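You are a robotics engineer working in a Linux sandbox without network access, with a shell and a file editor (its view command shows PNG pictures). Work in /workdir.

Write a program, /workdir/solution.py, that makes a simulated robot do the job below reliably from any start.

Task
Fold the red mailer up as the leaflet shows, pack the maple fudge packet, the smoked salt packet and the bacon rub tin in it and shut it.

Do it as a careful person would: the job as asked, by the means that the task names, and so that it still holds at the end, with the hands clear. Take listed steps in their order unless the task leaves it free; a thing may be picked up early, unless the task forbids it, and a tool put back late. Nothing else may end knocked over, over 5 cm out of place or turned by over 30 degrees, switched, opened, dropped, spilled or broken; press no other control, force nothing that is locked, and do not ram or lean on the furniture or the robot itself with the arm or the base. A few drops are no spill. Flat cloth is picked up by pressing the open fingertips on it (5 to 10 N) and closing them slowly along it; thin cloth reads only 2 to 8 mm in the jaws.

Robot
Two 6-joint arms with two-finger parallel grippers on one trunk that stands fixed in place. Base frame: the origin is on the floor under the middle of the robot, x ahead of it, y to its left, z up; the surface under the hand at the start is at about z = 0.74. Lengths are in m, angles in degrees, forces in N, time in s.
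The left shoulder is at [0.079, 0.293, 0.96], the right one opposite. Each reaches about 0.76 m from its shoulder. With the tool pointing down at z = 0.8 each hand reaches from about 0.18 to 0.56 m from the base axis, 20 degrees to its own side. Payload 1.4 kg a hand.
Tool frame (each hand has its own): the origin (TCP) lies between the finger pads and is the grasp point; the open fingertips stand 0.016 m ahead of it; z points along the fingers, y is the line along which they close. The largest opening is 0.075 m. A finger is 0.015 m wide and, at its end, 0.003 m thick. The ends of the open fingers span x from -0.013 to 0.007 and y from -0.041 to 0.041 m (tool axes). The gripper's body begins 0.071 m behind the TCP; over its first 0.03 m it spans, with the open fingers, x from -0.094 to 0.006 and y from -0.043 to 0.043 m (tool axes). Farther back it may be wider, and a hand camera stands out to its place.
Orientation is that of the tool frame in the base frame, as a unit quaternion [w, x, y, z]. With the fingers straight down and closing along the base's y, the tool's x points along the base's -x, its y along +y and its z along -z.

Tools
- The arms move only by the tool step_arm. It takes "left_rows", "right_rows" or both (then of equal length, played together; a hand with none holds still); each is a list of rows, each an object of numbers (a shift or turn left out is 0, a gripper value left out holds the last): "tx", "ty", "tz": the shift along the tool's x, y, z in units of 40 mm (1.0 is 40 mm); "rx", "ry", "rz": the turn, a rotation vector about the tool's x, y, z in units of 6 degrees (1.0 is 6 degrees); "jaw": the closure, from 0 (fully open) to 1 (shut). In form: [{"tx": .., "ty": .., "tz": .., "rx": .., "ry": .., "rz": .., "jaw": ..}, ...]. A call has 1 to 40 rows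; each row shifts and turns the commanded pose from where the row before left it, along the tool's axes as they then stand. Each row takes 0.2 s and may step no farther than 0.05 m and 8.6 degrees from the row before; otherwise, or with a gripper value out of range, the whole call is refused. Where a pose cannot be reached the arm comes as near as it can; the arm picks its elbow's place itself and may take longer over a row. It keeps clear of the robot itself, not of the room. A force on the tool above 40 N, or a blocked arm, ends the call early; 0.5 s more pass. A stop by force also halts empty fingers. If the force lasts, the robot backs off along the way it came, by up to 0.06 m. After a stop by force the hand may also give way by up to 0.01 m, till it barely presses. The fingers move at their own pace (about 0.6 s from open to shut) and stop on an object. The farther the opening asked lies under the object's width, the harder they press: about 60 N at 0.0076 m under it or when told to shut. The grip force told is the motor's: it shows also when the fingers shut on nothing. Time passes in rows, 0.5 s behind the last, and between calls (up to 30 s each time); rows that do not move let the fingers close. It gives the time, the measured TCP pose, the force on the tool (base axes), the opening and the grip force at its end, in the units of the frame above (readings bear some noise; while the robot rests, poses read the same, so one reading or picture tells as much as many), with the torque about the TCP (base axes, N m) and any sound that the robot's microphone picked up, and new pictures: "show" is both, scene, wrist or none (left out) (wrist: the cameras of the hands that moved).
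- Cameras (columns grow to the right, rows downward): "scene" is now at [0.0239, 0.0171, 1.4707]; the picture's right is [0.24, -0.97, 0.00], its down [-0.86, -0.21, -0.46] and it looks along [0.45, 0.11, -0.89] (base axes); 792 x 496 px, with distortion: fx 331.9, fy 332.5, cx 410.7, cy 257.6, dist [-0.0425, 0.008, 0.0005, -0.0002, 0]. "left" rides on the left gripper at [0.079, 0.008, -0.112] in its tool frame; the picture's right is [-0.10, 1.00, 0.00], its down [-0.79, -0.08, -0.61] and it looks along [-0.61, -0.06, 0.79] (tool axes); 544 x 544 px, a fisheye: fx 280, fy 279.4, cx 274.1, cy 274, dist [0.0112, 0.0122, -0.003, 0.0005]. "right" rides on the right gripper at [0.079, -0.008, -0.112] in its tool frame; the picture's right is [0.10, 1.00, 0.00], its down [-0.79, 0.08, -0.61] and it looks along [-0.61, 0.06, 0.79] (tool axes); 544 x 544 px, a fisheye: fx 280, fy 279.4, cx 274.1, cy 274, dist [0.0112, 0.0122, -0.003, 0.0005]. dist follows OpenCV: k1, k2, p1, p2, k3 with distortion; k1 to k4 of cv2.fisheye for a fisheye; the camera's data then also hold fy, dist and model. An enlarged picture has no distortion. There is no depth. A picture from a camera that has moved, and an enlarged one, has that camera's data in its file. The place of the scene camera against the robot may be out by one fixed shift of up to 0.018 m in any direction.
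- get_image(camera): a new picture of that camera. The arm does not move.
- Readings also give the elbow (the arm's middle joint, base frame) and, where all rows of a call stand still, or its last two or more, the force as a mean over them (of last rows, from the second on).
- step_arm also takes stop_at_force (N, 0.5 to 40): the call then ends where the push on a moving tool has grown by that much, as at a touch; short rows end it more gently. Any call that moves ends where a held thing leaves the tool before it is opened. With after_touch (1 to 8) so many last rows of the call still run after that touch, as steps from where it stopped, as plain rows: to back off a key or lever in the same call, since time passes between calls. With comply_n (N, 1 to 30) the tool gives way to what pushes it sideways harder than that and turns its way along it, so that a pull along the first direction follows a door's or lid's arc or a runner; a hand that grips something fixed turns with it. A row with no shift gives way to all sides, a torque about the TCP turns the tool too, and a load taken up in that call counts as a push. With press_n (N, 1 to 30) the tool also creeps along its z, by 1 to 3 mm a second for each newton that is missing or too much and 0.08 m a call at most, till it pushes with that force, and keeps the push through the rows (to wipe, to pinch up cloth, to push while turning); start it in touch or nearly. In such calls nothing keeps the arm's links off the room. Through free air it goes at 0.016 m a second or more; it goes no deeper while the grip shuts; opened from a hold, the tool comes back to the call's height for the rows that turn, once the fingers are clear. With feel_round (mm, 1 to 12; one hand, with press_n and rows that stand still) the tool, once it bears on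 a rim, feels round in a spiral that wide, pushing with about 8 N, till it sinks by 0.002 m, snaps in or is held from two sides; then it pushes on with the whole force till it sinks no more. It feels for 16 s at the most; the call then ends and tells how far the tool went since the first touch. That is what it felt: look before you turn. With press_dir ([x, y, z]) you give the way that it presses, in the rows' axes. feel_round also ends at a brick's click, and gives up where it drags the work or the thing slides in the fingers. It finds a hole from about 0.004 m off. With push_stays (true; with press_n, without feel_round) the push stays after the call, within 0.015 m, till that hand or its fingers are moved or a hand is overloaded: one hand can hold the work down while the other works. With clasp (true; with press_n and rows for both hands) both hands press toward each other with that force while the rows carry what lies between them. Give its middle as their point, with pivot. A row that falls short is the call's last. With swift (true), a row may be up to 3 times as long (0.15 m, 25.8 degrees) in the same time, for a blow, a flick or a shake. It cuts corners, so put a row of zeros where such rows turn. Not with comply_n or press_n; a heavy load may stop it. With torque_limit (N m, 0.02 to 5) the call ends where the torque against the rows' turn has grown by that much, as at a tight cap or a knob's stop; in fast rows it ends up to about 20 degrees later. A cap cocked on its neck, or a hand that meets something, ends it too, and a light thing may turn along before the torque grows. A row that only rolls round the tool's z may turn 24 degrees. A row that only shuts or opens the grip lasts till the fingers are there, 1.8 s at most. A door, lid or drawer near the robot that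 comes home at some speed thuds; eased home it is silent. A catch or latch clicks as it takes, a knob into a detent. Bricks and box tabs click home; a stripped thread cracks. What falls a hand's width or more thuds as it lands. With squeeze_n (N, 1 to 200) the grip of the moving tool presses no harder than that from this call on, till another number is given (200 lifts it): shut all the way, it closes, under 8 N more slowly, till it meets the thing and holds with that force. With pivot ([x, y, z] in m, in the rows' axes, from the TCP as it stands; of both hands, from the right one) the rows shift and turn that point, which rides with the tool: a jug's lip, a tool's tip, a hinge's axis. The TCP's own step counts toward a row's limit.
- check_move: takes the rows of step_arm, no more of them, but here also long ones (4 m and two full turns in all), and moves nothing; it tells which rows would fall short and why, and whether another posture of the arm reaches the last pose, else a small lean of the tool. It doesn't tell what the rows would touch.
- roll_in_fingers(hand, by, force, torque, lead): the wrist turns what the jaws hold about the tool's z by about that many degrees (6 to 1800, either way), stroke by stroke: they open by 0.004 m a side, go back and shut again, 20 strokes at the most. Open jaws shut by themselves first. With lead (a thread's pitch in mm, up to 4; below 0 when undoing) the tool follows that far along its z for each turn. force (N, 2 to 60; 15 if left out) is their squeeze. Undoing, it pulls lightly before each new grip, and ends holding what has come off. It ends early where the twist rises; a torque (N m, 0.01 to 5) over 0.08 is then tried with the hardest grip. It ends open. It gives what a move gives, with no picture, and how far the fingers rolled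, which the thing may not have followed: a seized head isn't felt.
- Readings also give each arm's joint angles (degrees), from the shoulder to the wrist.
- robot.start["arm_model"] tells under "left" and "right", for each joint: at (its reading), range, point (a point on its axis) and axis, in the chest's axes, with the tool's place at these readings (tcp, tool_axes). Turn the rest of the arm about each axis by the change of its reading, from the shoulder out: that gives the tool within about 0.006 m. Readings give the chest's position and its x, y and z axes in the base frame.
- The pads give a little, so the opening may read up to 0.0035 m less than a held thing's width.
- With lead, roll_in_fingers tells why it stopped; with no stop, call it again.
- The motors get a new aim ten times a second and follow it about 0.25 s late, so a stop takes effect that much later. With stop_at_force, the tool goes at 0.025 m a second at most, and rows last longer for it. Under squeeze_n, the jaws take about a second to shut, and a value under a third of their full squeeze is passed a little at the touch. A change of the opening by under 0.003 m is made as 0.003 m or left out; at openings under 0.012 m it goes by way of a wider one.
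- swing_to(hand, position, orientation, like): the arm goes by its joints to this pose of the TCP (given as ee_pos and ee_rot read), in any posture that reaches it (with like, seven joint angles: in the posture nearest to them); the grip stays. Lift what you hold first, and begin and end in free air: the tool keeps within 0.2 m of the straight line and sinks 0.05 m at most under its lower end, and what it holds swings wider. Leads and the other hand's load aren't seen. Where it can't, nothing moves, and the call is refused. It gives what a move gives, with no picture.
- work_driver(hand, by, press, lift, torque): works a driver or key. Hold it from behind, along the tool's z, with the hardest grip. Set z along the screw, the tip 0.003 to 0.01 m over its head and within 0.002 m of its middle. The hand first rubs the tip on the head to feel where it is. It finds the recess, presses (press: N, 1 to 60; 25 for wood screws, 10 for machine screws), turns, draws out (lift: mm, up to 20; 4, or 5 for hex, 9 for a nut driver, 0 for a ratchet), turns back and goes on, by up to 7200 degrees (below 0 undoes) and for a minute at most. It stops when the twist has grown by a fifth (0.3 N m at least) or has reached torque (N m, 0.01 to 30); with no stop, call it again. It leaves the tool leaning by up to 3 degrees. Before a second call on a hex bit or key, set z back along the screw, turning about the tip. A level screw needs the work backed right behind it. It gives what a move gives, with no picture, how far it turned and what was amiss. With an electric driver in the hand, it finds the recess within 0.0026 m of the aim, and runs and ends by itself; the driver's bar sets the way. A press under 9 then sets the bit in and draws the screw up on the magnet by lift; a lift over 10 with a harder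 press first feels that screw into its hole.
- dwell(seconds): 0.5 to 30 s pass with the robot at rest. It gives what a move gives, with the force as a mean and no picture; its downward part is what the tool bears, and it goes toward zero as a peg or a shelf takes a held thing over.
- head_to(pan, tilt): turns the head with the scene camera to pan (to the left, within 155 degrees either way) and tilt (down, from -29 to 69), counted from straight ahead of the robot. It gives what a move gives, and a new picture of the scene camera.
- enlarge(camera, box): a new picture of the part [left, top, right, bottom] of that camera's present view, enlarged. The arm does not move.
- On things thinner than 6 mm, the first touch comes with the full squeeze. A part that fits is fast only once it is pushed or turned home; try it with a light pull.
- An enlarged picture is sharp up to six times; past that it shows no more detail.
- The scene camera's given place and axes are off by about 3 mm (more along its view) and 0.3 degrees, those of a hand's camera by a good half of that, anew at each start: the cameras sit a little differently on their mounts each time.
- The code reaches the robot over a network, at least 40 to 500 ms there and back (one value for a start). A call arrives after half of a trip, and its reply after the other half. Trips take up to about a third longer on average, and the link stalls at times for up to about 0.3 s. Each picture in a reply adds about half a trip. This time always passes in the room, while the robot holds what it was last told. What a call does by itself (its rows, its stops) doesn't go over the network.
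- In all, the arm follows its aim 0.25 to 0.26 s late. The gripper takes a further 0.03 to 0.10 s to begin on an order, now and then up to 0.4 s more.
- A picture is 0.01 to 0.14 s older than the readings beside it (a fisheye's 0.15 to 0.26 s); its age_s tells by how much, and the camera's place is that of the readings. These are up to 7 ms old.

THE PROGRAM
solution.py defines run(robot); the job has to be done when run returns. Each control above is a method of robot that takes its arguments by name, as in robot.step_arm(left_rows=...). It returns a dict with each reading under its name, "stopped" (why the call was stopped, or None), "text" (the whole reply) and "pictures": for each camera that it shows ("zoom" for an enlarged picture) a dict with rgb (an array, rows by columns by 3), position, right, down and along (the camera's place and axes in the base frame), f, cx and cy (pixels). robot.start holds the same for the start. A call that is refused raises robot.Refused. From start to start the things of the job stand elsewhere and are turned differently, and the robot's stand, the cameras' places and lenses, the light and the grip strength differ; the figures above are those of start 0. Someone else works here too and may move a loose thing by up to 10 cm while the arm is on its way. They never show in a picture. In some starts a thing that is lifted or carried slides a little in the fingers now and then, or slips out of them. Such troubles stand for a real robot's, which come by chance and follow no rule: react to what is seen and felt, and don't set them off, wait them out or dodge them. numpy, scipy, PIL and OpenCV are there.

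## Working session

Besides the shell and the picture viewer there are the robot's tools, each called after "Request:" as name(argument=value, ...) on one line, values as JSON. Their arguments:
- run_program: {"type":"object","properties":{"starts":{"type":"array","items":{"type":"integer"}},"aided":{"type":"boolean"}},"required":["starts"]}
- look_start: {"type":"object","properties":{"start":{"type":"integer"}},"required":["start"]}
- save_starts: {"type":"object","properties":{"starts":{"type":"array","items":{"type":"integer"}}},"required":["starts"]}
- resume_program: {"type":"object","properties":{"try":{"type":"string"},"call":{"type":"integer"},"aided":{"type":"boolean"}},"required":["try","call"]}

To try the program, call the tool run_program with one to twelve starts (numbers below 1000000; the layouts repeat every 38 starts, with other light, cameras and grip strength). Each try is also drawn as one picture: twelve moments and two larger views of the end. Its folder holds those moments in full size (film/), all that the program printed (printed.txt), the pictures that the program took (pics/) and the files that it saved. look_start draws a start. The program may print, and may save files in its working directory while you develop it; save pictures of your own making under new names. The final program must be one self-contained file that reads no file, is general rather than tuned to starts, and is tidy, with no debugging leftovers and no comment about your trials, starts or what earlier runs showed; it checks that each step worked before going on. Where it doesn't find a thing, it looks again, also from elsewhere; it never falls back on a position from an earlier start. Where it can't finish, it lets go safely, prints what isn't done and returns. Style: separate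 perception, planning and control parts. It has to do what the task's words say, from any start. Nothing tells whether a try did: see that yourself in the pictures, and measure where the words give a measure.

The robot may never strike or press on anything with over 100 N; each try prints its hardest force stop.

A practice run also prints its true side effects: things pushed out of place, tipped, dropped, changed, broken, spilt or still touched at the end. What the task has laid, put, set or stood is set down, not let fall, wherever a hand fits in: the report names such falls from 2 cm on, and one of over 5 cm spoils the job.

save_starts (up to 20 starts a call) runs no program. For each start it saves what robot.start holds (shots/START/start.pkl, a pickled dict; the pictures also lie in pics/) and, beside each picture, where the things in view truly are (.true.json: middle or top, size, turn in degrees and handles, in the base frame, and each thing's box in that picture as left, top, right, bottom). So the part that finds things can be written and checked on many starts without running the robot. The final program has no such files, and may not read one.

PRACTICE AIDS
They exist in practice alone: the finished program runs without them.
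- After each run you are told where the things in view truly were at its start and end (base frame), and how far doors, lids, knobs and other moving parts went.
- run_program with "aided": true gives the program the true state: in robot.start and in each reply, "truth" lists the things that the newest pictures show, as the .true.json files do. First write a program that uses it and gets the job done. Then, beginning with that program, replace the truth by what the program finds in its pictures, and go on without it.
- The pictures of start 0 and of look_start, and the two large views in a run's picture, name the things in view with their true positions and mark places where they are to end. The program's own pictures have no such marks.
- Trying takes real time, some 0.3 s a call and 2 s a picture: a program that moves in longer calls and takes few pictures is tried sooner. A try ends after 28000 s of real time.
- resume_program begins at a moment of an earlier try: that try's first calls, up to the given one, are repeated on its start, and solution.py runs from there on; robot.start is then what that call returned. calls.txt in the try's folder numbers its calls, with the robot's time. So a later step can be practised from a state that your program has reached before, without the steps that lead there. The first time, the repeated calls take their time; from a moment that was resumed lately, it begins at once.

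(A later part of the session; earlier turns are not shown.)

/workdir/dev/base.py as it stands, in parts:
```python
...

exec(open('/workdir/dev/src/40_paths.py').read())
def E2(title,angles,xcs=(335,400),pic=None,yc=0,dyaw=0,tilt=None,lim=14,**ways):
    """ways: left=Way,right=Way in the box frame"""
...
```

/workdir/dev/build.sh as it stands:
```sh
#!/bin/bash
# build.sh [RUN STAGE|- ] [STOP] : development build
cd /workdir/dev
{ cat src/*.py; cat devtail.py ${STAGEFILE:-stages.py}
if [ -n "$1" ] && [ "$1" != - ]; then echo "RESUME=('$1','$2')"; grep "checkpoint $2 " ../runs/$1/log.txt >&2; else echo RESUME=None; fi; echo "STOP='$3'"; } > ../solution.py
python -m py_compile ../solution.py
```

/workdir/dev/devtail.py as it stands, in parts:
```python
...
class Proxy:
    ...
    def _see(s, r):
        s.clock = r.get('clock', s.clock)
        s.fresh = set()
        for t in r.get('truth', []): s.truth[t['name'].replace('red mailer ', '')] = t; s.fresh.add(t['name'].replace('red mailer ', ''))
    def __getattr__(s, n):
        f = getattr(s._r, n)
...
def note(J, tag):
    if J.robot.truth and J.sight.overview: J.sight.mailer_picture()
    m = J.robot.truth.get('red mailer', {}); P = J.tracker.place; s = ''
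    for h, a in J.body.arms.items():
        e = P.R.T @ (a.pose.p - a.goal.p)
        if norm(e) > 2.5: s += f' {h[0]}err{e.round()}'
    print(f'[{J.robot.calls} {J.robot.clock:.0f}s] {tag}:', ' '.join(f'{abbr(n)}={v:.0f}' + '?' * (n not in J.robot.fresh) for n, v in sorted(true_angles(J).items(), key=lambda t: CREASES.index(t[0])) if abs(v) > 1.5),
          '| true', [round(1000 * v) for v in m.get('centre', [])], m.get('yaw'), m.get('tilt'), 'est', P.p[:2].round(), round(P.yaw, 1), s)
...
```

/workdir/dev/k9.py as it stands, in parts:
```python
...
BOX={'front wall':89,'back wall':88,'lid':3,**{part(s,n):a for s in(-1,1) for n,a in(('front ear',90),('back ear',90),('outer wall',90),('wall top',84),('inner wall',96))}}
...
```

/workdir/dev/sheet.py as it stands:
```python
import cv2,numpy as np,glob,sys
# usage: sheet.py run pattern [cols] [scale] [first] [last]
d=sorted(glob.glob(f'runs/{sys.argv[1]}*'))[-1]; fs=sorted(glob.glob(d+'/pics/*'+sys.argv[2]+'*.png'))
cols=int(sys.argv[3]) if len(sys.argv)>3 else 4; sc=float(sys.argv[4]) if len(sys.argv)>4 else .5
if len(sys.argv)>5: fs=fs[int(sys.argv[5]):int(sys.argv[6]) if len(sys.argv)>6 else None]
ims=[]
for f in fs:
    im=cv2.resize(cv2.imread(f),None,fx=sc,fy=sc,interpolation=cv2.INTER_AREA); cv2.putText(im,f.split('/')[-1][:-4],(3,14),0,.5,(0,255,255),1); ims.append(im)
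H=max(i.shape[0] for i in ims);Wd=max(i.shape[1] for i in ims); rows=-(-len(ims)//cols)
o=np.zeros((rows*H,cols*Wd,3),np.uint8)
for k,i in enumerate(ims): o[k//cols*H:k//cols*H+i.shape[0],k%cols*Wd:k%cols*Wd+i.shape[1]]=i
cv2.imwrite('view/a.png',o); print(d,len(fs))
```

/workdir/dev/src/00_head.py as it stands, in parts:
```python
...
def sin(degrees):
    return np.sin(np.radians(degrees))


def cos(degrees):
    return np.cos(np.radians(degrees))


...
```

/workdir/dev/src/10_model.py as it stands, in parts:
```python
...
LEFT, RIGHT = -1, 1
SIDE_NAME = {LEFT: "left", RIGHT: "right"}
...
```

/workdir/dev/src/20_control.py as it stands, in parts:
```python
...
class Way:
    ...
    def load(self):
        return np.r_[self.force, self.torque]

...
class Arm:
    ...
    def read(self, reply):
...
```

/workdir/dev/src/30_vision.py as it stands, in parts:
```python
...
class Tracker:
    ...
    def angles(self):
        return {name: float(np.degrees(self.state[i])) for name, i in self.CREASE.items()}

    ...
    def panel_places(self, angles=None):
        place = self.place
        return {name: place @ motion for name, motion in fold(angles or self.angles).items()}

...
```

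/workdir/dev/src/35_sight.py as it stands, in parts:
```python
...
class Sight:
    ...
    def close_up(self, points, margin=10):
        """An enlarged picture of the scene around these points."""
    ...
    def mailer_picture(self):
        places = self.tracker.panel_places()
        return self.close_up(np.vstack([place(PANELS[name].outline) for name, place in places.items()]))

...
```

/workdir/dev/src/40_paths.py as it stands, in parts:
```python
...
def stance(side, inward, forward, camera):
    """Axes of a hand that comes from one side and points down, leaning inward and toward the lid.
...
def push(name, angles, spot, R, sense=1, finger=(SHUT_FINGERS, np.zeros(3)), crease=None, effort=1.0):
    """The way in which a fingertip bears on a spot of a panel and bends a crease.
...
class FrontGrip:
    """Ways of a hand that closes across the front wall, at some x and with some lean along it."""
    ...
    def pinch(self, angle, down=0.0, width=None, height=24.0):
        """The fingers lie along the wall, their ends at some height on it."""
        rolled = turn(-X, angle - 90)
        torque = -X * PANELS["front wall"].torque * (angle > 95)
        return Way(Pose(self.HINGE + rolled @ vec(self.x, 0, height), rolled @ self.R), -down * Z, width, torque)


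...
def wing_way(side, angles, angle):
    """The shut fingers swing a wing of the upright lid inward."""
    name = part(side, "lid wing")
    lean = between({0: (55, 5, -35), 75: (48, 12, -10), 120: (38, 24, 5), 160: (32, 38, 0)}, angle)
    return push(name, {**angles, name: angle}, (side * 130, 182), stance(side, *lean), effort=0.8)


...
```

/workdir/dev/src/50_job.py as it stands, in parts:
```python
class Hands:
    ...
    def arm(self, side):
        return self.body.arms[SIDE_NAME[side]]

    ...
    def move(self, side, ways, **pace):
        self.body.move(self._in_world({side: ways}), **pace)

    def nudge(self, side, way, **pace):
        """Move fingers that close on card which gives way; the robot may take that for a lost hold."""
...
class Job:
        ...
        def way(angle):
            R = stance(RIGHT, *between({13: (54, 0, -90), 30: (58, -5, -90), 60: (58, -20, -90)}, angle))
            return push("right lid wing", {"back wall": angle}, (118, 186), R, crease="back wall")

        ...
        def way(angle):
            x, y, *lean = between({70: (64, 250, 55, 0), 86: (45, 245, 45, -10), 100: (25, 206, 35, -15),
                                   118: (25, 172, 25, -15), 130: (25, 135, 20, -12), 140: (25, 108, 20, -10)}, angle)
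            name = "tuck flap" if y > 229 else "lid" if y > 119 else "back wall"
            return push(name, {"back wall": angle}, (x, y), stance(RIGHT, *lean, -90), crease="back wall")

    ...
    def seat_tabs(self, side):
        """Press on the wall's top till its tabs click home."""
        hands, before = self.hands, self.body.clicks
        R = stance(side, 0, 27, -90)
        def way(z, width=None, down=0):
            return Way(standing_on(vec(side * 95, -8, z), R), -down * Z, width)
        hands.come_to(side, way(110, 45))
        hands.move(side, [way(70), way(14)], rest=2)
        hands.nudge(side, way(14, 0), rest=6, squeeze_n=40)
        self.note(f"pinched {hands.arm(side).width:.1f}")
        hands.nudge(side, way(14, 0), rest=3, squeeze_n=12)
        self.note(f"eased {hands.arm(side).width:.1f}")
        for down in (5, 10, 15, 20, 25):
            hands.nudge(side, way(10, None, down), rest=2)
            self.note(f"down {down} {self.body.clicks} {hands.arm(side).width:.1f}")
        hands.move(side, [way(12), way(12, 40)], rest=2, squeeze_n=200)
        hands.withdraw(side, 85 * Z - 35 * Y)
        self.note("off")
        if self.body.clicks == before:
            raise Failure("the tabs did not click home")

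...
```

Request:
resume_program(try="042_start17", call=248, aided=true)

```text
start 17: the program ran to its end; ended at 508 s after 21 calls; force stops 0; side effects: gift box right side is still touched; gift box right inner is still touched; picture: runs/044_start17/film.png
truly, at the start (base frame, m): red mailer middle [0.456, 0.002, 0.741], turned -93.0 degrees; maple fudge packet middle [0.568, 0.217, 0.749], turned 133.0 degrees; red mailer inside top [0.46, 0.002, 0.743], turned -93.0 degrees; smoked salt packet middle [0.448, 0.338, 0.749], turned -59.0 degrees; bacon rub tin middle [0.681, -0.278, 0.749], turned 152.0 degrees; red mailer right front ear middle [0.364, -0.114, 0.741], turned to -0.0 degrees (shut 90.0, open 0.0); red mailer left front ear middle [0.375, 0.126, 0.741], turned to -0.0 degrees (shut 90.0, open 0.0); red mailer left inner wall middle [0.465, 0.201, 0.741], turned to 0.0 degrees (shut 90.0, open 0.0); red mailer left wall top middle [0.464, 0.167, 0.741], turned to 0.0 degrees (shut 90.0, open 0.0); red mailer front wall middle [0.369, 0.006, 0.741], turned to 0.0 degrees (shut 90.0, open 0.0); red mailer right outer wall middle [0.45, -0.128, 0.741], turned to -0.0 degrees (shut 90.0, open 0.0); red mailer right wall top middle [0.449, -0.163, 0.741], turned to 0.0 degrees (shut 90.0, open 0.0); red mailer left outer wall middle [0.462, 0.132, 0.741], turned to -0.0 degrees (shut 90.0, open 0.0); red mailer right inner wall middle [0.447, -0.197, 0.741], turned to 0.0 degrees (shut 90.0, open 0.0); red mailer right back ear middle [0.537, -0.122, 0.741], turned to 0.0 degrees (shut 90.0, open 0.0); red mailer left back ear middle [0.548, 0.118, 0.741], turned to 0.0 degrees (shut 90.0, open 0.0)
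truly, at the end (base frame, m): red mailer middle [0.372, -0.016, 0.775], turned -93.0 degrees; maple fudge packet middle [0.572, 0.213, 0.749], turned 129.0 degrees; red mailer inside top [0.376, -0.016, 0.776], turned -93.0 degrees; smoked salt packet middle [0.448, 0.338, 0.749], turned -59.0 degrees; bacon rub tin middle [0.681, -0.278, 0.749], turned 152.0 degrees; red mailer right front ear middle [0.335, -0.093, 0.837], turned to 88.9 degrees (shut 90.0, open 0.0); red mailer right inner wall middle [0.369, -0.07, 0.845], turned to 78.0 degrees (shut 90.0, open 0.0); red mailer right wall top middle [0.368, -0.089, 0.87], turned to 55.9 degrees (shut 90.0, open 0.0); red mailer right outer wall middle [0.367, -0.101, 0.839], turned to 84.6 degrees (shut 90.0, open 0.0); red mailer front wall middle [0.315, -0.002, 0.804], turned to 87.5 degrees (shut 90.0, open 0.0); red mailer right lid wing middle [0.425, -0.083, 0.924], turned to 9.7 degrees (shut 90.0, open 0.0); red mailer back wall middle [0.431, -0.009, 0.805], turned to 87.6 degrees (shut 90.0, open 0.0); red mailer lid middle [0.435, 0.02, 0.886], turned to 0.6 degrees (shut 90.0, open 0.0); red mailer left inner wall middle [0.378, 0.081, 0.775], turned to 96.2 degrees (shut 90.0, open 0.0); red mailer left front ear middle [0.346, 0.086, 0.772], turned to 89.5 degrees (shut 90.0, open 0.0); red mailer left wall top middle [0.379, 0.095, 0.802], turned to 83.1 degrees (shut 90.0, open 0.0)
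truly, parts that move: red mailer right front ear turns from 90 (shut) to 0 (open) degrees: -0 at the start, -0 to 89.6 on the way, 88.9 at the end; red mailer left front ear turns from 90 (shut) to 0 (open) degrees: -0 at the start, -0 to 89.5 on the way, 89.5 at the end; red mailer left inner wall turns from 90 (shut) to 0 (open) degrees: 0 at the start, 0 to 96.2 on the way, 96.2 at the end; red mailer left wall top turns from 90 (shut) to 0 (open) degrees: 0 at the start, 0 to 83.3 on the way, 83.1 at the end; red mailer front wall turns from 90 (shut) to 0 (open) degrees: 0 at the start, 0 to 88.6 on the way, 87.5 at the end; red mailer right outer wall turns from 90 (shut) to 0 (open) degrees: -0 at the start, -0 to 90 on the way, 84.6 at the end; red mailer right wall top turns from 90 (shut) to 0 (open) degrees: 0 at the start, 0 to 69.5 on the way, 55.9 at the end; red mailer left outer wall turns from 90 (shut) to 0 (open) degrees: -0 at the start, -0 to 89.6 on the way, 89.6 at the end
```

```bash
cd /workdir; cat > dev/lg.sh <<'E'
#!/bin/bash
# lg.sh [N]: logs of the last N runs, ears and outer walls left out
cd /workdir; for d in $(ls -d runs/* | tail -${1:-1}); do echo "#### $d"; cat $d/log.txt | sed -E "${2:-s/ (l|r)(fe|be|ow)=[0-9]+\??//g}" | grep -v '^    \|~~~' ; done; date
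E
chmod +x dev/lg.sh; dev/lg.sh
```

```text
#### runs/044_start17
[253 495s] pinched 8.4: fw=87 bw=87 lwt=83 liw=96 rwt=69 riw=111 rlw=10 | true [398, 11, 742] -91.0 0 est [406.  12.] -90.5  lerr[-1.  1.  2.] rerr[ 0. -3. -1.]
[255 497s] eased 8.4: fw=87 bw=87 lwt=83 liw=96 rwt=69 riw=111 rlw=10 | true [398, 11, 742] -91.0 0 est [406.  12.] -90.5  lerr[-1.  1.  2.] rerr[ 0. -3. -1.]
[257 498s] down 5 0 8.4: fw=87 bw=87 lwt=83 liw=96 rwt=69 riw=111 rlw=10 | true [398, 11, 742] -91.0 0 est [406.  12.] -90.5  lerr[-1.  1.  2.] rerr[ 1. -3.  3.]
[259 499s] down 10 0 8.4: fw=87 bw=87 lwt=83 liw=96 rwt=69 riw=111 rlw=10 | true [398, 11, 742] -91.0 0 est [406.  12.] -90.5  lerr[-1.  1.  3.] rerr[ 1. -4.  2.]
[261 501s] down 15 0 8.4: fw=87 bw=87 lwt=83 liw=96 rwt=69 riw=111 rlw=10 | true [398, 11, 742] -91.0 0 est [406.  12.] -90.5  lerr[-1.  1.  3.] rerr[ 2. -4.  2.]
[263 502s] down 20 0 8.4: fw=87 bw=87 lwt=83 liw=96 rwt=70 riw=111 rlw=10 | true [398, 11, 742] -91.0 0 est [406.  12.] -90.5  lerr[-1.  1.  3.] rerr[ 4. -6. -2.]
[265 503s] down 25 0 8.4: fw=87 bw=87 lwt=83 liw=96 rwt=70 riw=110 rlw=10 | true [398, 11, 742] -91.0 0 est [406.  12.] -90.5  lerr[-1.  2.  3.] rerr[ 6. -8. -4.]
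[268 508s] off: fw=88 bw=88 lwt=83 liw=96 rwt=56 riw=79 rlw=10 | true [373, -15, 776] -93.0 21 est [406.  12.] -90.5  lerr[-2.  2.  3.] rerr[-4.  3. -1.]
Traceback (most recent call last):
  File "solution.py", line 1563, in run
  File "solution.py", line 1588, in s_seat_r
  File "solution.py", line 1404, in seat_tabs
<run_path>.Failure: the tabs did not click home
[269 508s] end: fw=88 bw=88 lwt=83 liw=96 rwt=56 riw=78 rlw=10 | true [372, -16, 775] -93.0 20 est [406.  12.] -90.5  lerr[-2.  2.  3.] rerr[-4.  3. -1.]
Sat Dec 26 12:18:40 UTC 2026
```

```bash
cd /workdir; cat > dev/d3.py <<'E'
import pickle,glob,sys,numpy as np
for run,side in (('039','left'),('040','left'),('042','right'),('043','right'),('044','right')):
  for f in sorted(glob.glob(f'/workdir/runs/{run}*/p*.pkl')):
    t=pickle.load(open(f,'rb'))['truth'];o,a,b=[t[f'{side} {n}']['now'] for n in('outer wall','wall top','inner wall')]
    if a<40: continue
    c,s=lambda d:np.cos(np.radians(d)),lambda d:np.sin(np.radians(d))
    print(f[14:17],f[-8:-4],o,a,b,'tab X %.1f z %.1f'%(98.3+63.1*c(o)+6.7*c(o+a)+65.2*c(o+a+b),1.3+63.1*s(o)+6.7*s(o+a)+65.2*s(o+a+b)),[t[n]['now'] for n in('front wall','back wall',side+' front ear',side+' back ear')])
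print(t['right inner wall'],t['right wall top'],t['right outer wall'],t['red mailer'],t['right back ear'],sep='\n')
E
python dev/d3.py; grep -n "" runs/039_start17/log.txt | cut -c1-220
```

```text
039 p170 90.5 47.2 12.5 tab X 36.2 z 101.3 [86.6, 87.4, 95.1, 95.5]
039 p172 83.5 71.0 45.3 tab X 38.1 z 44.8 [86.9, 87.7, 98.5, 95.5]
039 p175 87.1 67.7 78.9 tab X 56.8 z 14.6 [86.5, 87.0, 89.1, 89.2]
039 p177 88.5 78.5 82.3 tab X 70.4 z 4.9 [86.5, 87.0, 89.3, 89.3]
039 p179 89.0 80.7 87.6 tab X 78.5 z 2.0 [86.5, 87.0, 89.4, 89.4]
039 p181 89.8 69.6 108.7 tab X 90.1 z 1.6 [86.4, 87.0, 89.5, 89.5]
039 p183 89.9 71.0 109.1 tab X 92.1 z 1.4 [86.4, 87.0, 89.5, 89.5]
039 p185 89.9 71.4 108.8 tab X 92.2 z 1.3 [86.4, 87.0, 89.5, 89.5]
039 p187 89.9 71.5 108.7 tab X 92.2 z 1.3 [86.4, 87.0, 89.5, 89.5]
039 p190 89.8 71.4 107.6 tab X 90.8 z 1.4 [86.2, 86.9, 89.5, 89.5]
039 p192 89.8 71.4 107.6 tab X 90.8 z 1.4 [86.1, 86.9, 89.5, 89.5]
039 p193 89.8 71.4 107.6 tab X 90.8 z 1.4 [86.1, 86.9, 89.5, 89.5]
040 p194 89.8 71.4 107.6 tab X 90.8 z 1.4 [86.1, 86.9, 89.5, 89.5]
040 p197 89.6 80.5 98.8 tab X 90.9 z 0.4 [86.1, 86.9, 89.5, 89.5]
040 p199 90.4 80.5 98.8 tab X 90.9 z 0.3 [86.2, 86.9, 90.0, 90.0]
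040 p201 90.4 80.7 98.6 tab X 90.9 z 0.2 [86.2, 86.9, 90.0, 90.0]
040 p203 90.4 83.1 96.4 tab X 91.1 z -0.0 [86.2, 86.9, 90.0, 90.0]
040 p205 90.4 84.9 95.5 tab X 92.1 z -0.2 [86.2, 86.9, 90.0, 90.0]
040 p208 89.6 83.9 95.4 tab X 90.8 z -0.0 [86.6, 87.7, 89.5, 89.5]
040 p209 89.6 83.9 95.4 tab X 90.8 z -0.0 [86.6, 87.7, 89.5, 89.5]
042 p234 89.0 84.3 82.2 tab X 76.4 z 2.0 [88.0, 88.2, 89.4, 89.4]
042 p236 89.9 71.1 109.0 tab X 92.1 z 1.4 [86.8, 88.2, 89.5, 89.5]
042 p240 89.9 69.4 109.2 tab X 90.4 z 1.6 [86.9, 88.2, 89.5, 89.5]
042 p242 90.0 69.9 108.7 tab X 90.4 z 1.5 [85.9, 88.2, 89.6, 89.6]
042 p247 89.9 69.5 108.9 tab X 90.2 z 1.6 [88.6, 88.2, 89.5, 89.5]
042 p248 89.9 69.5 108.9 tab X 90.2 z 1.6 [88.6, 88.2, 89.5, 89.5]
042 p249 89.9 69.5 108.9 tab X 90.2 z 1.6 [88.6, 88.2, 89.5, 89.5]
043 p250 89.9 69.5 108.9 tab X 90.2 z 1.6 [88.6, 88.5, 89.5, 89.5]
043 p252 89.8 70.1 108.3 tab X 90.2 z 1.5 [88.6, 88.5, 89.5, 89.5]
043 p255 89.8 69.7 108.7 tab X 90.2 z 1.6 [88.6, 88.5, 89.5, 89.5]
043 p257 89.8 70.2 108.1 tab X 90.1 z 1.5 [88.7, 88.5, 89.5, 89.5]
043 p260 89.8 69.7 108.5 tab X 90.0 z 1.6 [88.7, 88.5, 89.5, 89.5]
043 p262 89.8 70.2 108.0 tab X 89.9 z 1.5 [88.7, 88.5, 89.5, 89.5]
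043 p264 89.8 69.7 108.4 tab X 89.9 z 1.6 [88.7, 88.5, 89.5, 89.5]
044 p250 89.9 69.5 108.9 tab X 90.2 z 1.6 [88.6, 88.5, 89.5, 89.5]
044 p253 90.0 69.2 110.8 tab X 92.0 z 1.6 [86.8, 86.8, 89.6, 89.5]
044 p255 90.0 69.2 110.8 tab X 92.0 z 1.6 [86.8, 86.8, 89.6, 89.5]
044 p257 90.0 69.2 110.9 tab X 92.2 z 1.6 [86.8, 86.8, 89.6, 89.5]
044 p259 90.0 69.3 110.8 tab X 92.1 z 1.6 [86.8, 86.8, 89.6, 89.5]
044 p261 90.0 69.4 110.7 tab X 92.1 z 1.6 [86.9, 86.9, 89.6, 89.5]
044 p263 90.0 69.5 110.6 tab X 92.1 z 1.5 [86.9, 86.9, 89.6, 89.5]
044 p265 90.0 69.5 110.5 tab X 92.0 z 1.5 [86.9, 86.9, 89.6, 89.5]
044 p268 84.9 56.4 78.8 tab X 48.8 z 26.3 [87.5, 87.6, 89.0, 89.5]
044 p269 84.7 56.1 78.2 tab X 48.3 z 27.3 [87.5, 87.6, 89.0, 89.5]
{'name': 'red mailer right inner wall', 'centre': [0.369, -0.07, 0.845], 'handles': [[0.37, -0.058, 0.825]], 'moves': 'turns', 'axis': [-1.0, 0.06, 0.0], 'pivot': [0.368, -0.086, 0.872], 'now': 78.2, 'shut_open': [90.0, 0.0]}
{'name': 'red mailer right wall top', 'centre': [0.368, -0.089, 0.871], 'moves': 'turns', 'axis': [-1.0, 0.06, 0.0], 'pivot': [0.368, -0.092, 0.87], 'now': 56.1, 'shut_open': [90.0, 0.0]}
{'name': 'red mailer right outer wall', 'centre': [0.367, -0.1, 0.839], 'moves': 'turns', 'axis': [-1.0, 0.06, 0.0], 'pivot': [0.367, -0.108, 0.809], 'now': 84.7, 'shut_open': [90.0, 0.0]}
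{'name': 'red mailer', 'centre': [0.372, -0.016, 0.775], 'size': [0.196, 0.113, 0.003], 'yaw': -93.0, 'tilt': 20, 'foot_top_z': [0.74, 0.81]}
{'name': 'red mailer right back ear', 'centre': [0.428, -0.087, 0.772], 'handles': [[0.409, -0.086, 0.769]], 'moves': 'turns', 'axis': [-0.03, 0.0, -1.0], 'pivot': [0.453, -0.087, 0.774], 'now': 89.5, 'shut_open': [90.0, 0.0]}
1:[170 378s] rolled 60: fw=87 bw=87? l=7 lfe=95 lbe=96 low=90 lwt=47 liw=12 rfe=100 rbe=95 rlw=7? | true [391, 2, 741] -92.0 0 est [402.   8.] -89.5  lerr[ 8. -3.  0.] rerr[ 4. -1. -4.]
2:[172 380s] rolled 110: fw=87 bw=88 l=7? lfe=98 lbe=96 low=84 lwt=71 liw=45 llw=3 rfe=100 rbe=95 rlw=7? | true [391, 2, 741] -92.0 0 est [402.   8.] -89.5  lerr[-4. -4. -1.] rerr[ 4. -1. -4.]
3:   STOPPED 173 stopped in row 4 (left hand): the held thing left the tool; the commanded pose is now the measured one
4:[175 383s] rolled 140: fw=86 bw=87 l=7? lfe=89 lbe=89 low=87 lwt=68 liw=79 rfe=100 rbe=95 rlw=7? | true [395, 0, 742] -93.0 0 est [402.   8.] -89.5  lerr[ 0. -3. -3.] rerr[ 2.  1. -3.]
5:[177 385s] rolled 160: fw=86 bw=87 l=7? lfe=89 lbe=89 low=88 lwt=78 liw=82 rfe=100 rbe=95 rlw=7? | true [395, 1, 742] -93.0 0 est [402.   8.] -89.5  lerr[ 4. -3. -3.] rerr[ 1.  2. -2.]
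6:[179 386s] rolled 180: fw=86 bw=87 l=7? lfe=89 lbe=89 low=89 lwt=81 liw=88 rfe=100 rbe=95 rlw=7? | true [395, 1, 742] -93.0 0 est [402.   8.] -89.5  lerr[12. -0.  1.] rerr[ 1.  2. -3.]
7:[181 388s] pinched 10.9: fw=86 bw=87 l=7? lfe=90 lbe=90 low=90 lwt=70 liw=109 rfe=100 rbe=95 rlw=7? | true [395, 0, 742] -93.0 0 est [402.   8.] -89.5  lerr[ 4. -0.  1.] rerr[ 2.  2. -3.]
8:[183 390s] pinched 8.8: fw=86 bw=87 l=7? lfe=90 lbe=90 low=90 lwt=71 liw=109 rfe=100 rbe=95 rlw=7? | true [396, 1, 742] -93.0 0 est [402.   8.] -89.5  lerr[2. 0. 1.] rerr[ 2.  3. -2.]
9:[185 392s] pinched 8.8: fw=86 bw=87 l=7? lfe=90 lbe=90 low=90 lwt=71 liw=109 rfe=100 rbe=95 rlw=7? | true [396, 1, 742] -93.0 0 est [402.   8.] -89.5  rerr[ 2.  3. -2.]
10:[187 394s] pinched 8.8: fw=86 bw=87 l=7? lfe=90 lbe=90 low=90 lwt=72 liw=109 rfe=100 rbe=95 rlw=7? | true [396, 1, 742] -93.0 0 est [402.   8.] -89.5  rerr[ 2.  3. -2.]
11:[190 398s] let go: fw=86 bw=87? l=7? lfe=90 lbe=90 low=90 lwt=71 liw=108 rfe=100 rbe=95 rlw=7? | true [396, 1, 742] -93.0 0 est [402.   8.] -89.5  lerr[2. 4. 4.] rerr[ 2.  3. -2.]
12:[192 402s] away: fw=86 bw=87 l=6 lfe=90 lbe=90? low=90? lwt=71? liw=108 rfe=100 rbe=95 rlw=7 | true [396, 1, 742] -93.0 0 est [402.   8.] -89.5  lerr[1. 2. 2.] rerr[ 2.  3. -2.]
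13:=== checkpoint s_roll_l call 192
14:[193 402s] end: fw=86 bw=87 l=6 lfe=90 lbe=90? low=90? lwt=71? liw=108 rfe=100 rbe=95 rlw=7 | true [396, 1, 742] -93.0 0 est [402.   8.] -89.5  lerr[1. 2. 2.] rerr[ 2.  3. -2.]
```

```bash
cd /workdir/dev; python - <<'E'
s=open('src/50_job.py').read()
i=s.index('        hands.nudge(side, way(14, 0), rest=3, squeeze_n=12)');j=s.index('        hands.move(side, [way(12), way(12, 40)]')
s=s[:i]+'''        for squeeze in (9, 6, 4):
            hands.nudge(side, way(14, 0), rest=3, squeeze_n=squeeze)
            self.note(f"eased {hands.arm(side).width:.1f} {self.robot.last[SIDE_NAME[side] + '_grip_force']}")
            for down in (10, 18, 26):
                hands.nudge(side, way(10, None, down), rest=2)
                self.note(f"down {down} {self.body.clicks} {hands.arm(side).width:.1f}")
                if self.body.clicks > before:
                    break
            if self.body.clicks > before:
                break
'''+s[j:]
open('src/50_job.py','w').write(s)
s=open('devtail.py').read()
s=s.replace("        s.fresh = set()\n","        s.fresh = set()\n        if 'left_width' in r: s.last = r\n")
open('devtail.py','w').write(s)
E
./build.sh 042_start17 s_side_r s_wing_r
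```

```text
=== checkpoint s_side_r call 248
```

Request:
resume_program(try="042_start17", call=248, aided=true)

```text
start 17: the program ran to its end; ended at 548 s after 38 calls; force stops 0; side effects: none; picture: runs/045_start17/film.png
truly, at the start (base frame, m): red mailer middle [0.456, 0.002, 0.741], turned -93.0 degrees; maple fudge packet middle [0.568, 0.217, 0.749], turned 133.0 degrees; red mailer inside top [0.46, 0.002, 0.743], turned -93.0 degrees; smoked salt packet middle [0.448, 0.338, 0.749], turned -59.0 degrees; bacon rub tin middle [0.681, -0.278, 0.749], turned 152.0 degrees; red mailer right front ear middle [0.364, -0.114, 0.741], turned to -0.0 degrees (shut 90.0, open 0.0); red mailer left front ear middle [0.375, 0.126, 0.741], turned to -0.0 degrees (shut 90.0, open 0.0); red mailer left inner wall middle [0.465, 0.201, 0.741], turned to 0.0 degrees (shut 90.0, open 0.0); red mailer left wall top middle [0.464, 0.167, 0.741], turned to 0.0 degrees (shut 90.0, open 0.0); red mailer front wall middle [0.369, 0.006, 0.741], turned to 0.0 degrees (shut 90.0, open 0.0); red mailer right outer wall middle [0.45, -0.128, 0.741], turned to -0.0 degrees (shut 90.0, open 0.0); red mailer right wall top middle [0.449, -0.163, 0.741], turned to 0.0 degrees (shut 90.0, open 0.0); red mailer left outer wall middle [0.462, 0.132, 0.741], turned to -0.0 degrees (shut 90.0, open 0.0); red mailer right inner wall middle [0.447, -0.197, 0.741], turned to 0.0 degrees (shut 90.0, open 0.0); red mailer right back ear middle [0.537, -0.122, 0.741], turned to 0.0 degrees (shut 90.0, open 0.0); red mailer left back ear middle [0.548, 0.118, 0.741], turned to 0.0 degrees (shut 90.0, open 0.0)
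truly, at the end (base frame, m): red mailer middle [0.394, 0.01, 0.741], turned -92.0 degrees; maple fudge packet middle [0.572, 0.213, 0.749], turned 129.0 degrees; red mailer inside top [0.398, 0.01, 0.743], turned -92.0 degrees; smoked salt packet middle [0.448, 0.338, 0.749], turned -59.0 degrees; bacon rub tin middle [0.681, -0.278, 0.749], turned 152.0 degrees; copper coil middle [0.379, 0.619, 0.757], turned -90.0 degrees; coil rest middle [0.379, 0.619, 0.747], turned -90.0 degrees; large drip ring middle [0.379, -0.624, 0.746], turned -90.0 degrees; red mailer left lid wing middle [0.457, 0.119, 0.86], turned to -0.7 degrees (shut 90.0, open 0.0); red mailer left wall top middle [0.397, 0.106, 0.805], turned to 82.3 degrees (shut 90.0, open 0.0); red mailer right lid wing middle [0.434, -0.095, 0.86], turned to 41.9 degrees (shut 90.0, open 0.0); red mailer left outer wall middle [0.397, 0.109, 0.773], turned to 89.6 degrees (shut 90.0, open 0.0); red mailer left inner wall middle [0.397, 0.102, 0.774], turned to 96.9 degrees (shut 90.0, open 0.0); red mailer right wall top middle [0.391, -0.085, 0.805], turned to 80.9 degrees (shut 90.0, open 0.0); red mailer right front ear middle [0.36, -0.084, 0.772], turned to 89.5 degrees (shut 90.0, open 0.0); red mailer right outer wall middle [0.391, -0.088, 0.773], turned to 89.6 degrees (shut 90.0, open 0.0)
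truly, parts that move: red mailer right front ear turns from 90 (shut) to 0 (open) degrees: -0 at the start, -0 to 89.6 on the way, 89.5 at the end; red mailer left front ear turns from 90 (shut) to 0 (open) degrees: -0 at the start, -0 to 89.5 on the way, 89.5 at the end; red mailer left inner wall turns from 90 (shut) to 0 (open) degrees: 0 at the start, 0 to 96.9 on the way, 96.9 at the end; red mailer left wall top turns from 90 (shut) to 0 (open) degrees: 0 at the start, 0 to 83.3 on the way, 82.3 at the end; red mailer front wall turns from 90 (shut) to 0 (open) degrees: 0 at the start, 0 to 91.2 on the way, 90.2 at the end; red mailer right outer wall turns from 90 (shut) to 0 (open) degrees: -0 at the start, -0 to 90 on the way, 89.6 at the end; red mailer right wall top turns from 90 (shut) to 0 (open) degrees: 0 at the start, 0 to 81.3 on the way, 80.9 at the end; red mailer left outer wall turns from 90 (shut) to 0 (open) degrees: -0 at the start, -0 to 89.6 on the way, 89.6 at the end
```

```bash
cd /workdir; dev/lg.sh
```

```text
#### runs/045_start17
[253 495s] pinched 8.8: fw=87 bw=87 lwt=83 liw=96 rwt=70 riw=110 rlw=10 | true [398, 11, 742] -91.0 0 est [406.  12.] -90.5  lerr[-1.  1.  2.] rerr[ 0. -3. -1.]
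[255 497s] eased 9.1 12.5: fw=87 bw=87 lwt=83 liw=96 rwt=70 riw=110 rlw=10 | true [398, 11, 742] -91.0 0 est [406.  12.] -90.5  lerr[-1.  1.  2.] rerr[ 0. -3. -1.]
[257 499s] down 10 0 9.1: fw=88 bw=88 lwt=83 liw=96 rwt=79 riw=102 rlw=10 | true [398, 11, 742] -91.0 0 est [406.  12.] -90.5  lerr[-1.  1.  3.] rerr[ 1. -3.  1.]
   TEXT 258 heard: click, click
[259 500s] down 18 2 9.1: fw=89 bw=89 lwt=83? liw=96 rwt=81 riw=99 rlw=10 | true [398, 11, 741] -91.0 0 est [406.  12.] -90.5  lerr[-1.  1.  3.] rerr[ 3. -5. -9.]
[262 505s] off: fw=89 bw=89 lwt=83 liw=96? rwt=81 riw=98 rlw=10 | true [397, 10, 741] -92.0 0 est [406.  12.] -90.5  lerr[-1.  1.  3.] rerr[-4.  3.  0.]
=== checkpoint s_seat_r call 262
[271 523s] 60: fw=91 bw=91 lwt=82 liw=97 rwt=81 riw=98 rlw=63 | true [394, 10, 744] -92.0 2 est [403.  13.] -90.7  lerr[-3. -6. -5.] rerr[ -5. -10.  -4.]
[273 526s] 120: fw=89 bw=91? lwt=82 liw=97 rwt=81 riw=98 rlw=56 | true [394, 10, 742] -92.0 0 est [403.  13.] -90.7  lerr[-3. -6. -5.] rerr[-15.   8.  10.]
[275 528s] right lid wing pushed from 5: fw=89 bw=90 lwt=82 liw=97 rwt=81 riw=98 rlw=56 | true [394, 10, 742] -92.0 0 est [403.  13.] -90.7  lerr[-3. -6. -5.] rerr[-8. 19. 19.]
[279 537s] right lid wing done: fw=89 bw=90 lwt=82 liw=97 rwt=81 riw=98 rlw=42 | true [394, 10, 742] -92.0 0 est [403.  13.] -90.7  lerr[-3. -6. -5.] rerr[-2.  4.  1.]
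[285 548s] EST fw=91 bw=89 lwt=83 liw=96 rwt=80 riw=98 rlw=92: fw=90? bw=90? lwt=82 liw=97 rwt=81 riw=98? rlw=42 | true [394, 10, 741] -92.0 0 est [402.  14.] -91.2  lerr[0. 1. 4.] rerr[0. 3. 2.]
=== checkpoint s_wing_r call 285
[286 548s] end: fw=90? bw=90? lwt=82 liw=97 rwt=81 riw=98? rlw=42 | true [394, 10, 741] -92.0 0 est [402.  14.] -91.2  lerr[0. 1. 4.] rerr[0. 3. 2.]
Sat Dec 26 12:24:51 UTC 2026
```

```bash
cd /workdir; python dev/sheet.py 045 _ 4 0.62 -8
```

```text
runs/045_start17 8
```

View /workdir/view/a.png

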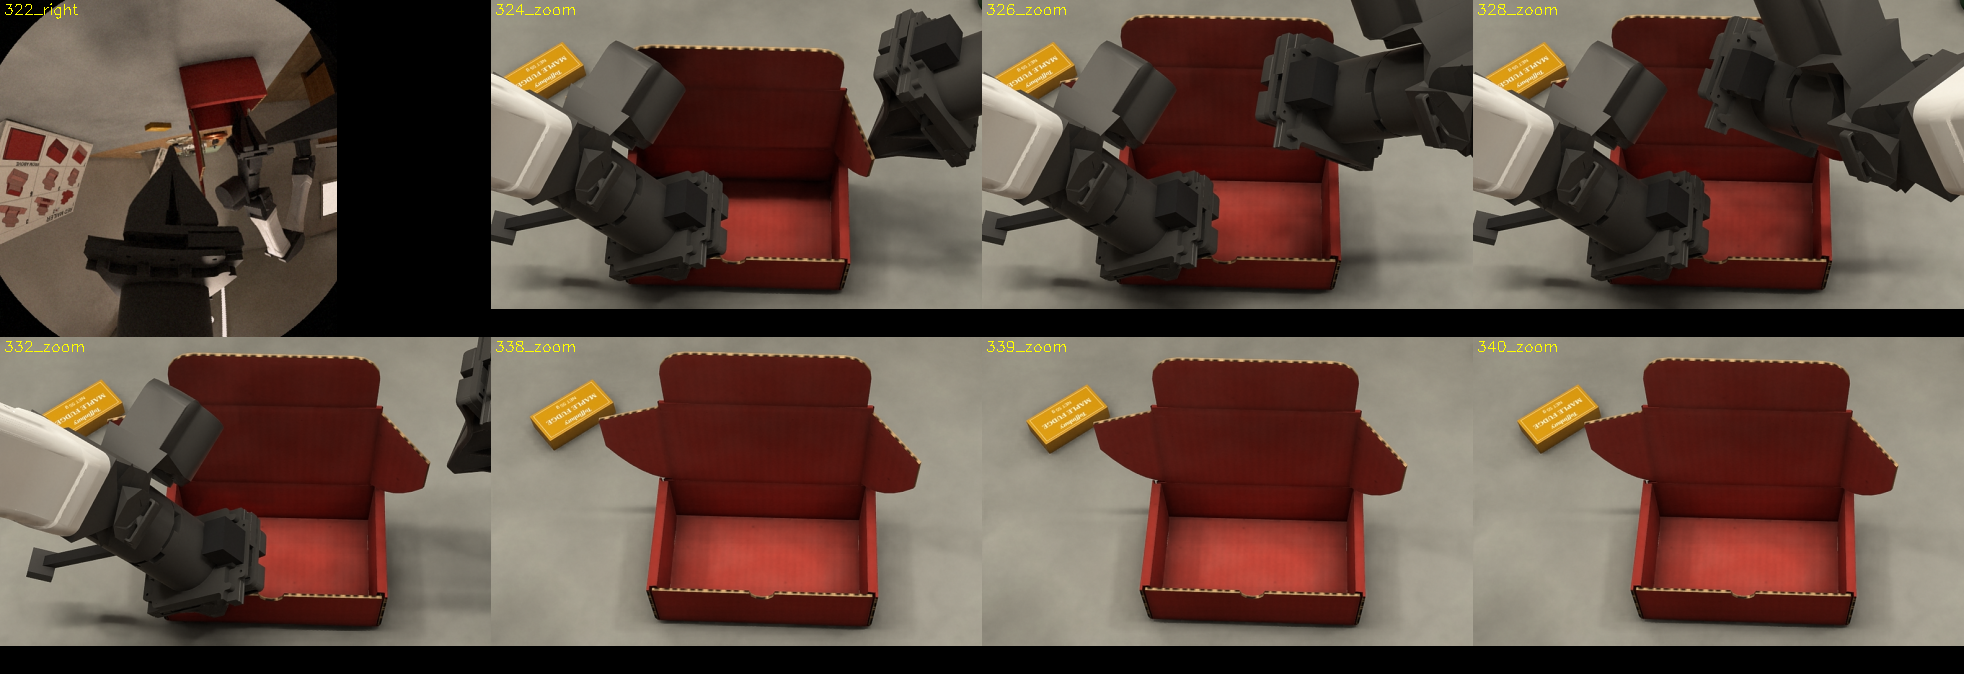

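```bash
cd /workdir/dev; python - <<'E'
s=open('src/40_paths.py').read()
s=s.replace('''    return push(name, {**angles, name: angle}, (side * 130, 182), stance(side, *lean), effort=0.8)''','''    angles = {**angles, name: angle, "lid": angles["lid"] + 5 * cos(angle)}
    return push(name, angles, (side * 118, 165), stance(side, *lean), effort=0.7)''')
open('src/40_paths.py','w').write(s)
s=open('devtail.py').read()
s=s.replace("    if J.robot.truth and J.sight.overview: J.sight.mailer_picture()\n","""    if J.robot.truth and J.sight.overview:
        J.sight.mailer_picture()
        if J.tracker.angles['right inner wall'] > 50:
            fresh = J.robot.fresh; J.sight.close_up(J.tracker.panel_places()['lid'](np.array([[-100, 150, 0], [100, 260, 0.]]))); J.robot.fresh |= fresh
""")
open('devtail.py','w').write(s)
E
sed -i 's/(fe|be|ow)/(fe|be|ow|wt|iw)/' lg.sh
python - <<'E'
__name__='x';exec(open('/workdir/dev/k9.py').read())
hold=FrontGrip(LEFT,-50,32,LEFT).pinch(88,10,2)
for a in (0,30,60,90,120,145,160): E2(f'wing {a}',{**BOX,'right lid wing':a,'lid':3+5*cos(a)},(405,),right=wing_way(1,BOX,a),left=hold)
E
./build.sh 045_start17 s_seat_r
```

```text
wing 0:  [405] r26 l23 r:rlw=-0 l:fw=-1 l:lfe=11 l:low=12 l:lwt=7 l:liw=7
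wing 30:  [405] r30 l23 r:rlw=3 l:fw=-1 l:lfe=11 l:low=12 l:lwt=7 l:liw=7
wing 60:  [405] r30 l23 r:rlw=2 l:fw=-1 l:lfe=11 l:low=12 l:lwt=7 l:liw=7
wing 90:  [405] r29 l23 r:rlw=1 l:fw=-1 l:lfe=11 l:low=12 l:lwt=7 l:liw=7
wing 120:  [405] r24 l23 r:rlw=1 l:fw=-1 l:lfe=11 l:low=12 l:lwt=7 l:liw=7
wing 145:  [405] r22 l23 r:rlw=4 l:fw=-1 l:lfe=11 l:low=12 l:lwt=7 l:liw=7
wing 160:  [405] r22 l23 r:rlw=5 l:fw=-1 l:lfe=11 l:low=12 l:lwt=7 l:liw=7 arms=38=== checkpoint s_seat_r call 262
```

Request:
resume_program(try="045_start17", call=262, aided=true)

```text
start 17: the program ran to its end; ended at 659 s after 106 calls; force stops 0; side effects: gift box flap is still touched; gift box left roll is still touched; picture: runs/046_start17/film.png
truly, at the start (base frame, m): red mailer middle [0.456, 0.002, 0.741], turned -93.0 degrees; maple fudge packet middle [0.568, 0.217, 0.749], turned 133.0 degrees; red mailer inside top [0.46, 0.002, 0.743], turned -93.0 degrees; smoked salt packet middle [0.448, 0.338, 0.749], turned -59.0 degrees; bacon rub tin middle [0.681, -0.278, 0.749], turned 152.0 degrees; red mailer right front ear middle [0.364, -0.114, 0.741], turned to -0.0 degrees (shut 90.0, open 0.0); red mailer left front ear middle [0.375, 0.126, 0.741], turned to -0.0 degrees (shut 90.0, open 0.0); red mailer left inner wall middle [0.465, 0.201, 0.741], turned to 0.0 degrees (shut 90.0, open 0.0); red mailer left wall top middle [0.464, 0.167, 0.741], turned to 0.0 degrees (shut 90.0, open 0.0); red mailer front wall middle [0.369, 0.006, 0.741], turned to 0.0 degrees (shut 90.0, open 0.0); red mailer right outer wall middle [0.45, -0.128, 0.741], turned to -0.0 degrees (shut 90.0, open 0.0); red mailer right wall top middle [0.449, -0.163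, 0.741], turned to 0.0 degrees (shut 90.0, open 0.0); red mailer left outer wall middle [0.462, 0.132, 0.741], turned to -0.0 degrees (shut 90.0, open 0.0); red mailer right inner wall middle [0.447, -0.197, 0.741], turned to 0.0 degrees (shut 90.0, open 0.0); red mailer right back ear middle [0.537, -0.122, 0.741], turned to 0.0 degrees (shut 90.0, open 0.0); red mailer left back ear middle [0.548, 0.118, 0.741], turned to 0.0 degrees (shut 90.0, open 0.0)
truly, at the end (base frame, m): red mailer middle [0.389, 0.009, 0.741], turned -92.0 degrees; maple fudge packet middle [0.572, 0.213, 0.749], turned 129.0 degrees; red mailer inside top [0.393, 0.009, 0.743], turned -92.0 degrees; smoked salt packet middle [0.448, 0.338, 0.749], turned -59.0 degrees; bacon rub tin middle [0.681, -0.278, 0.749], turned 152.0 degrees; red mailer left wall top middle [0.393, 0.104, 0.804], turned to 94.1 degrees (shut 90.0, open 0.0); red mailer tuck flap middle [0.313, 0.012, 0.825], turned to 38.3 degrees (shut 90.0, open 0.0); red mailer left lid wing middle [0.388, 0.093, 0.798], turned to 97.6 degrees (shut 90.0, open 0.0); red mailer left outer wall middle [0.393, 0.107, 0.773], turned to 90.4 degrees (shut 90.0, open 0.0); red mailer left inner wall middle [0.392, 0.101, 0.773], turned to 86.3 degrees (shut 90.0, open 0.0); red mailer front wall middle [0.333, 0.011, 0.773], turned to 89.5 degrees (shut 90.0, open 0.0); red mailer lid middle [0.392, 0.009, 0.82], turned to 72.5 degrees (shut 90.0, open 0.0); red mailer back wall middle [0.445, 0.007, 0.773], turned to 91.2 degrees (shut 90.0, open 0.0); red mailer right lid wing middle [0.382, -0.073, 0.798], turned to 100.5 degrees (shut 90.0, open 0.0); red mailer right front ear middle [0.354, -0.085, 0.772], turned to 89.5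 degrees (shut 90.0, open 0.0); red mailer right wall top middle [0.386, -0.086, 0.805], turned to 81.0 degrees (shut 90.0, open 0.0)
truly, parts that move: red mailer right front ear turns from 90 (shut) to 0 (open) degrees: -0 at the start, -0 to 89.6 on the way, 89.5 at the end; red mailer left front ear turns from 90 (shut) to 0 (open) degrees: -0 at the start, -0 to 90 on the way, 90 at the end; red mailer left inner wall turns from 90 (shut) to 0 (open) degrees: 0 at the start, 0 to 97 on the way, 86.3 at the end; red mailer left wall top turns from 90 (shut) to 0 (open) degrees: 0 at the start, 0 to 94.1 on the way, 94.1 at the end; red mailer front wall turns from 90 (shut) to 0 (open) degrees: 0 at the start, 0 to 91.2 on the way, 89.5 at the end; red mailer right outer wall turns from 90 (shut) to 0 (open) degrees: -0 at the start, -0 to 90 on the way, 89.6 at the end; red mailer right wall top turns from 90 (shut) to 0 (open) degrees: 0 at the start, 0 to 81.3 on the way, 81 at the end; red mailer left outer wall turns from 90 (shut) to 0 (open) degrees: -0 at the start, -0 to 90.4 on the way, 90.4 at the end
```

```bash
cd /workdir; dev/lg.sh
```

```text
#### runs/046_start17
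[272 523s] 60: fw=91 bw=89? rlw=62 | true [392, 9, 744] -92.0 2 est [403.  13.] -91.3  lerr[-2. -7. -5.] rerr[ -2. -12.  -8.]
[275 526s] 120: fw=89 bw=89? l=-4 rlw=141 | true [392, 10, 742] -92.0 0 est [403.  13.] -91.3  lerr[-2. -7. -5.] rerr[-15.   3.   6.]
[278 528s] right lid wing pushed from 6: fw=89 bw=89? l=-6 rlw=172 | true [392, 10, 741] -92.0 0 est [403.  13.] -91.3  lerr[-2. -7. -5.] rerr[-9. 10. 11.]
[283 537s] right lid wing done: fw=89 bw=89 l=-6? rlw=101 | true [392, 10, 742] -92.0 0 est [403.  13.] -91.3  lerr[-2. -7. -5.] rerr[-1.  4.  0.]
[290 548s] EST fw=91 bw=88 rlw=101: fw=90? bw=89? l=-2? rlw=101 | true [392, 10, 741] -92.0 0 est [400.  13.] -91.6  lerr[1. 0. 2.] rerr[-0.  2.  4.]
=== checkpoint s_wing_r call 290
   fit 297 left 0.66
[300 566s] 60: fw=91 bw=90? l=6 llw=68 rlw=101? | true [388, 11, 744] -92.0 3 est [396.  15.] -91.7  lerr[ 4. -7. -2.] rerr[ 1. -2. -3.]
[303 569s] 120: fw=89 bw=90? l=-3 llw=136 rlw=101? | true [388, 11, 742] -92.0 0 est [396.  15.] -91.7  lerr[13.  3.  6.] rerr[ 1. -2. -3.]
[306 571s] left lid wing pushed from -1: fw=89 bw=90? l=-4 llw=167 rlw=101? | true [388, 11, 741] -92.0 0 est [396.  15.] -91.7  lerr[ 6. 10.  9.] rerr[ 1. -2. -3.]
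[311 580s] left lid wing done: fw=89 bw=89 l=-2? llw=98 rlw=101 | true [388, 11, 742] -92.0 0 est [396.  15.] -91.7  lerr[-2.  4. -1.] rerr[ 1. -2. -3.]
[315 584s] EST fw=93 bw=90 l=-2 llw=91 rlw=100: fw=89 bw=89 l=-2 llw=98? rlw=101 | true [388, 11, 742] -92.0 0 est [396.  14.] -91.5  rerr[ 1. -2. -3.]
=== checkpoint s_wing_l call 315
   fit 317 left 0.69
[321 594s] tuck pinched 2.1: fw=89 bw=89 llw=98 rlw=101 | true [388, 10, 742] -92.0 0 est [397.  14.] -90.9  lerr[ 0. -3. -7.] rerr[ 1. -2. -3.]
   TEXT 322 the right forearm leant on something, up to 6 N
[324 599s] tuck bent: fw=88 bw=89 l=5 tf=70 llw=98 rlw=101 | true [390, 11, 742] -92.0 0 est [397.  14.] -90.9  lerr[-0. -2. -2.] rerr[ 1.  0. -3.]
   TEXT 326 the right forearm leant on something, up to 13 N
[329 610s] tuck done: fw=88 bw=90 l=3 tf=48 llw=98 rlw=101 | true [392, 10, 742] -93.0 0 est [397.  14.] -90.9  lerr[-3.  2. -4.] rerr[ 1.  1. -3.]
[336 623s] EST fw=90 bw=92 l=-2 tf=38 llw=98 rlw=101: fw=89? bw=90? tf=39? llw=98 rlw=101 | true [389, 9, 741] -92.0 0 est [397.  13.] -91.5  lerr[-1.  1.  3.] rerr[3. 1. 3.]
=== checkpoint s_tuck call 336
[341 630s] held: fw=89 bw=90 tf=37 llw=98 rlw=101 | true [389, 9, 741] -92.0 0 est [397.  12.] -90.8  lerr[ -5. -12.  -9.] rerr[4. 2. 3.]
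[347 639s] closing (10, 75) [ 0.   2.3 -9.4]: fw=89 bw=91 l=19 tf=39 llw=98 rlw=101 | true [389, 9, 741] -92.0 0 est [401.  11.] -91.1  lerr[ -5. -12.  -9.] rerr[  7.  11. -10.]
[350 642s] closing (28, 100) [ 0.   4.1 -8.1]: fw=89 bw=90 l=57 tf=39 llw=98 rlw=101 | true [389, 9, 741] -92.0 0 est [401.  11.] -91.1  lerr[ -5. -12.  -9.] rerr[  8. -10. -16.]
[353 644s] closing (48, 116) [ 0.   7.2 -6.8]: fw=89 bw=90? l=80 tf=39 llw=98 rlw=101 | true [389, 9, 741] -92.0 0 est [401.  11.] -91.1  lerr[ -5. -12.  -9.] rerr[  7.  -7. -13.]
[356 647s] closing (58, 116) [ 0.   8.3 -5.4]: fw=89 bw=90 l=68 tf=39 llw=98 rlw=101 | true [389, 9, 741] -92.0 0 est [401.  11.] -91.1  lerr[ -5. -12.  -9.] rerr[ 5. 22. 10.]
[359 649s] closing (68, 116) [ 0.   9.1 -3.9]: fw=89 bw=91 l=70 tf=39 llw=98 rlw=101 | true [389, 9, 741] -92.0 0 est [401.  11.] -91.1  lerr[ -5. -12.  -9.] rerr[ 3. 31. 22.]
[363 655s] released: fw=90 bw=91 l=72 tf=38 llw=98 rlw=100 | true [389, 9, 741] -92.0 0 est [401.  11.] -91.1  lerr[ -5. -12.  -9.] rerr[-3.  5.  3.]
[366 659s] later: fw=90 bw=91 l=72 tf=38 llw=98 rlw=100 | true [389, 9, 741] -92.0 0 est [401.  11.] -91.1  lerr[ -5. -12.  -9.] rerr[-2.  5.  3.]
=== checkpoint s_close call 366
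[368 659s] end: fw=90 bw=91 l=72 tf=38 llw=98 rlw=100 | true [389, 9, 741] -92.0 0 est [401.  11.] -91.1  lerr[ -5. -12.  -9.] rerr[-2.  5.  3.]
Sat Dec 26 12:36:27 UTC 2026
```

```bash
cd /workdir; python - <<'E'
import cv2,glob,numpy as np
fs=sorted(glob.glob('/workdir/runs/046_start17/pics/*.png'))
n=[int(f.split('/')[-1][:3]) for f in fs];print([f.split('/')[-1][:-4] for f in fs[-32:]])
E
python dev/sheet.py 046 _ 6 0.42 -30
```

```text
['370_zoom', '371_zoom', '373_left', '376_zoom', '377_zoom', '380_zoom', '381_zoom', '385_zoom', '386_zoom', '391_zoom', '392_zoom', '393_zoom', '395_left', '397_zoom', '399_zoom', '401_right', '404_zoom', '405_zoom', '407_zoom', '408_zoom', '410_zoom', '411_zoom', '413_zoom', '414_zoom', '416_zoom', '417_zoom', '420_zoom', '421_zoom', '423_zoom', '424_zoom', '425_zoom', '426_zoom']
runs/046_start17 30
```

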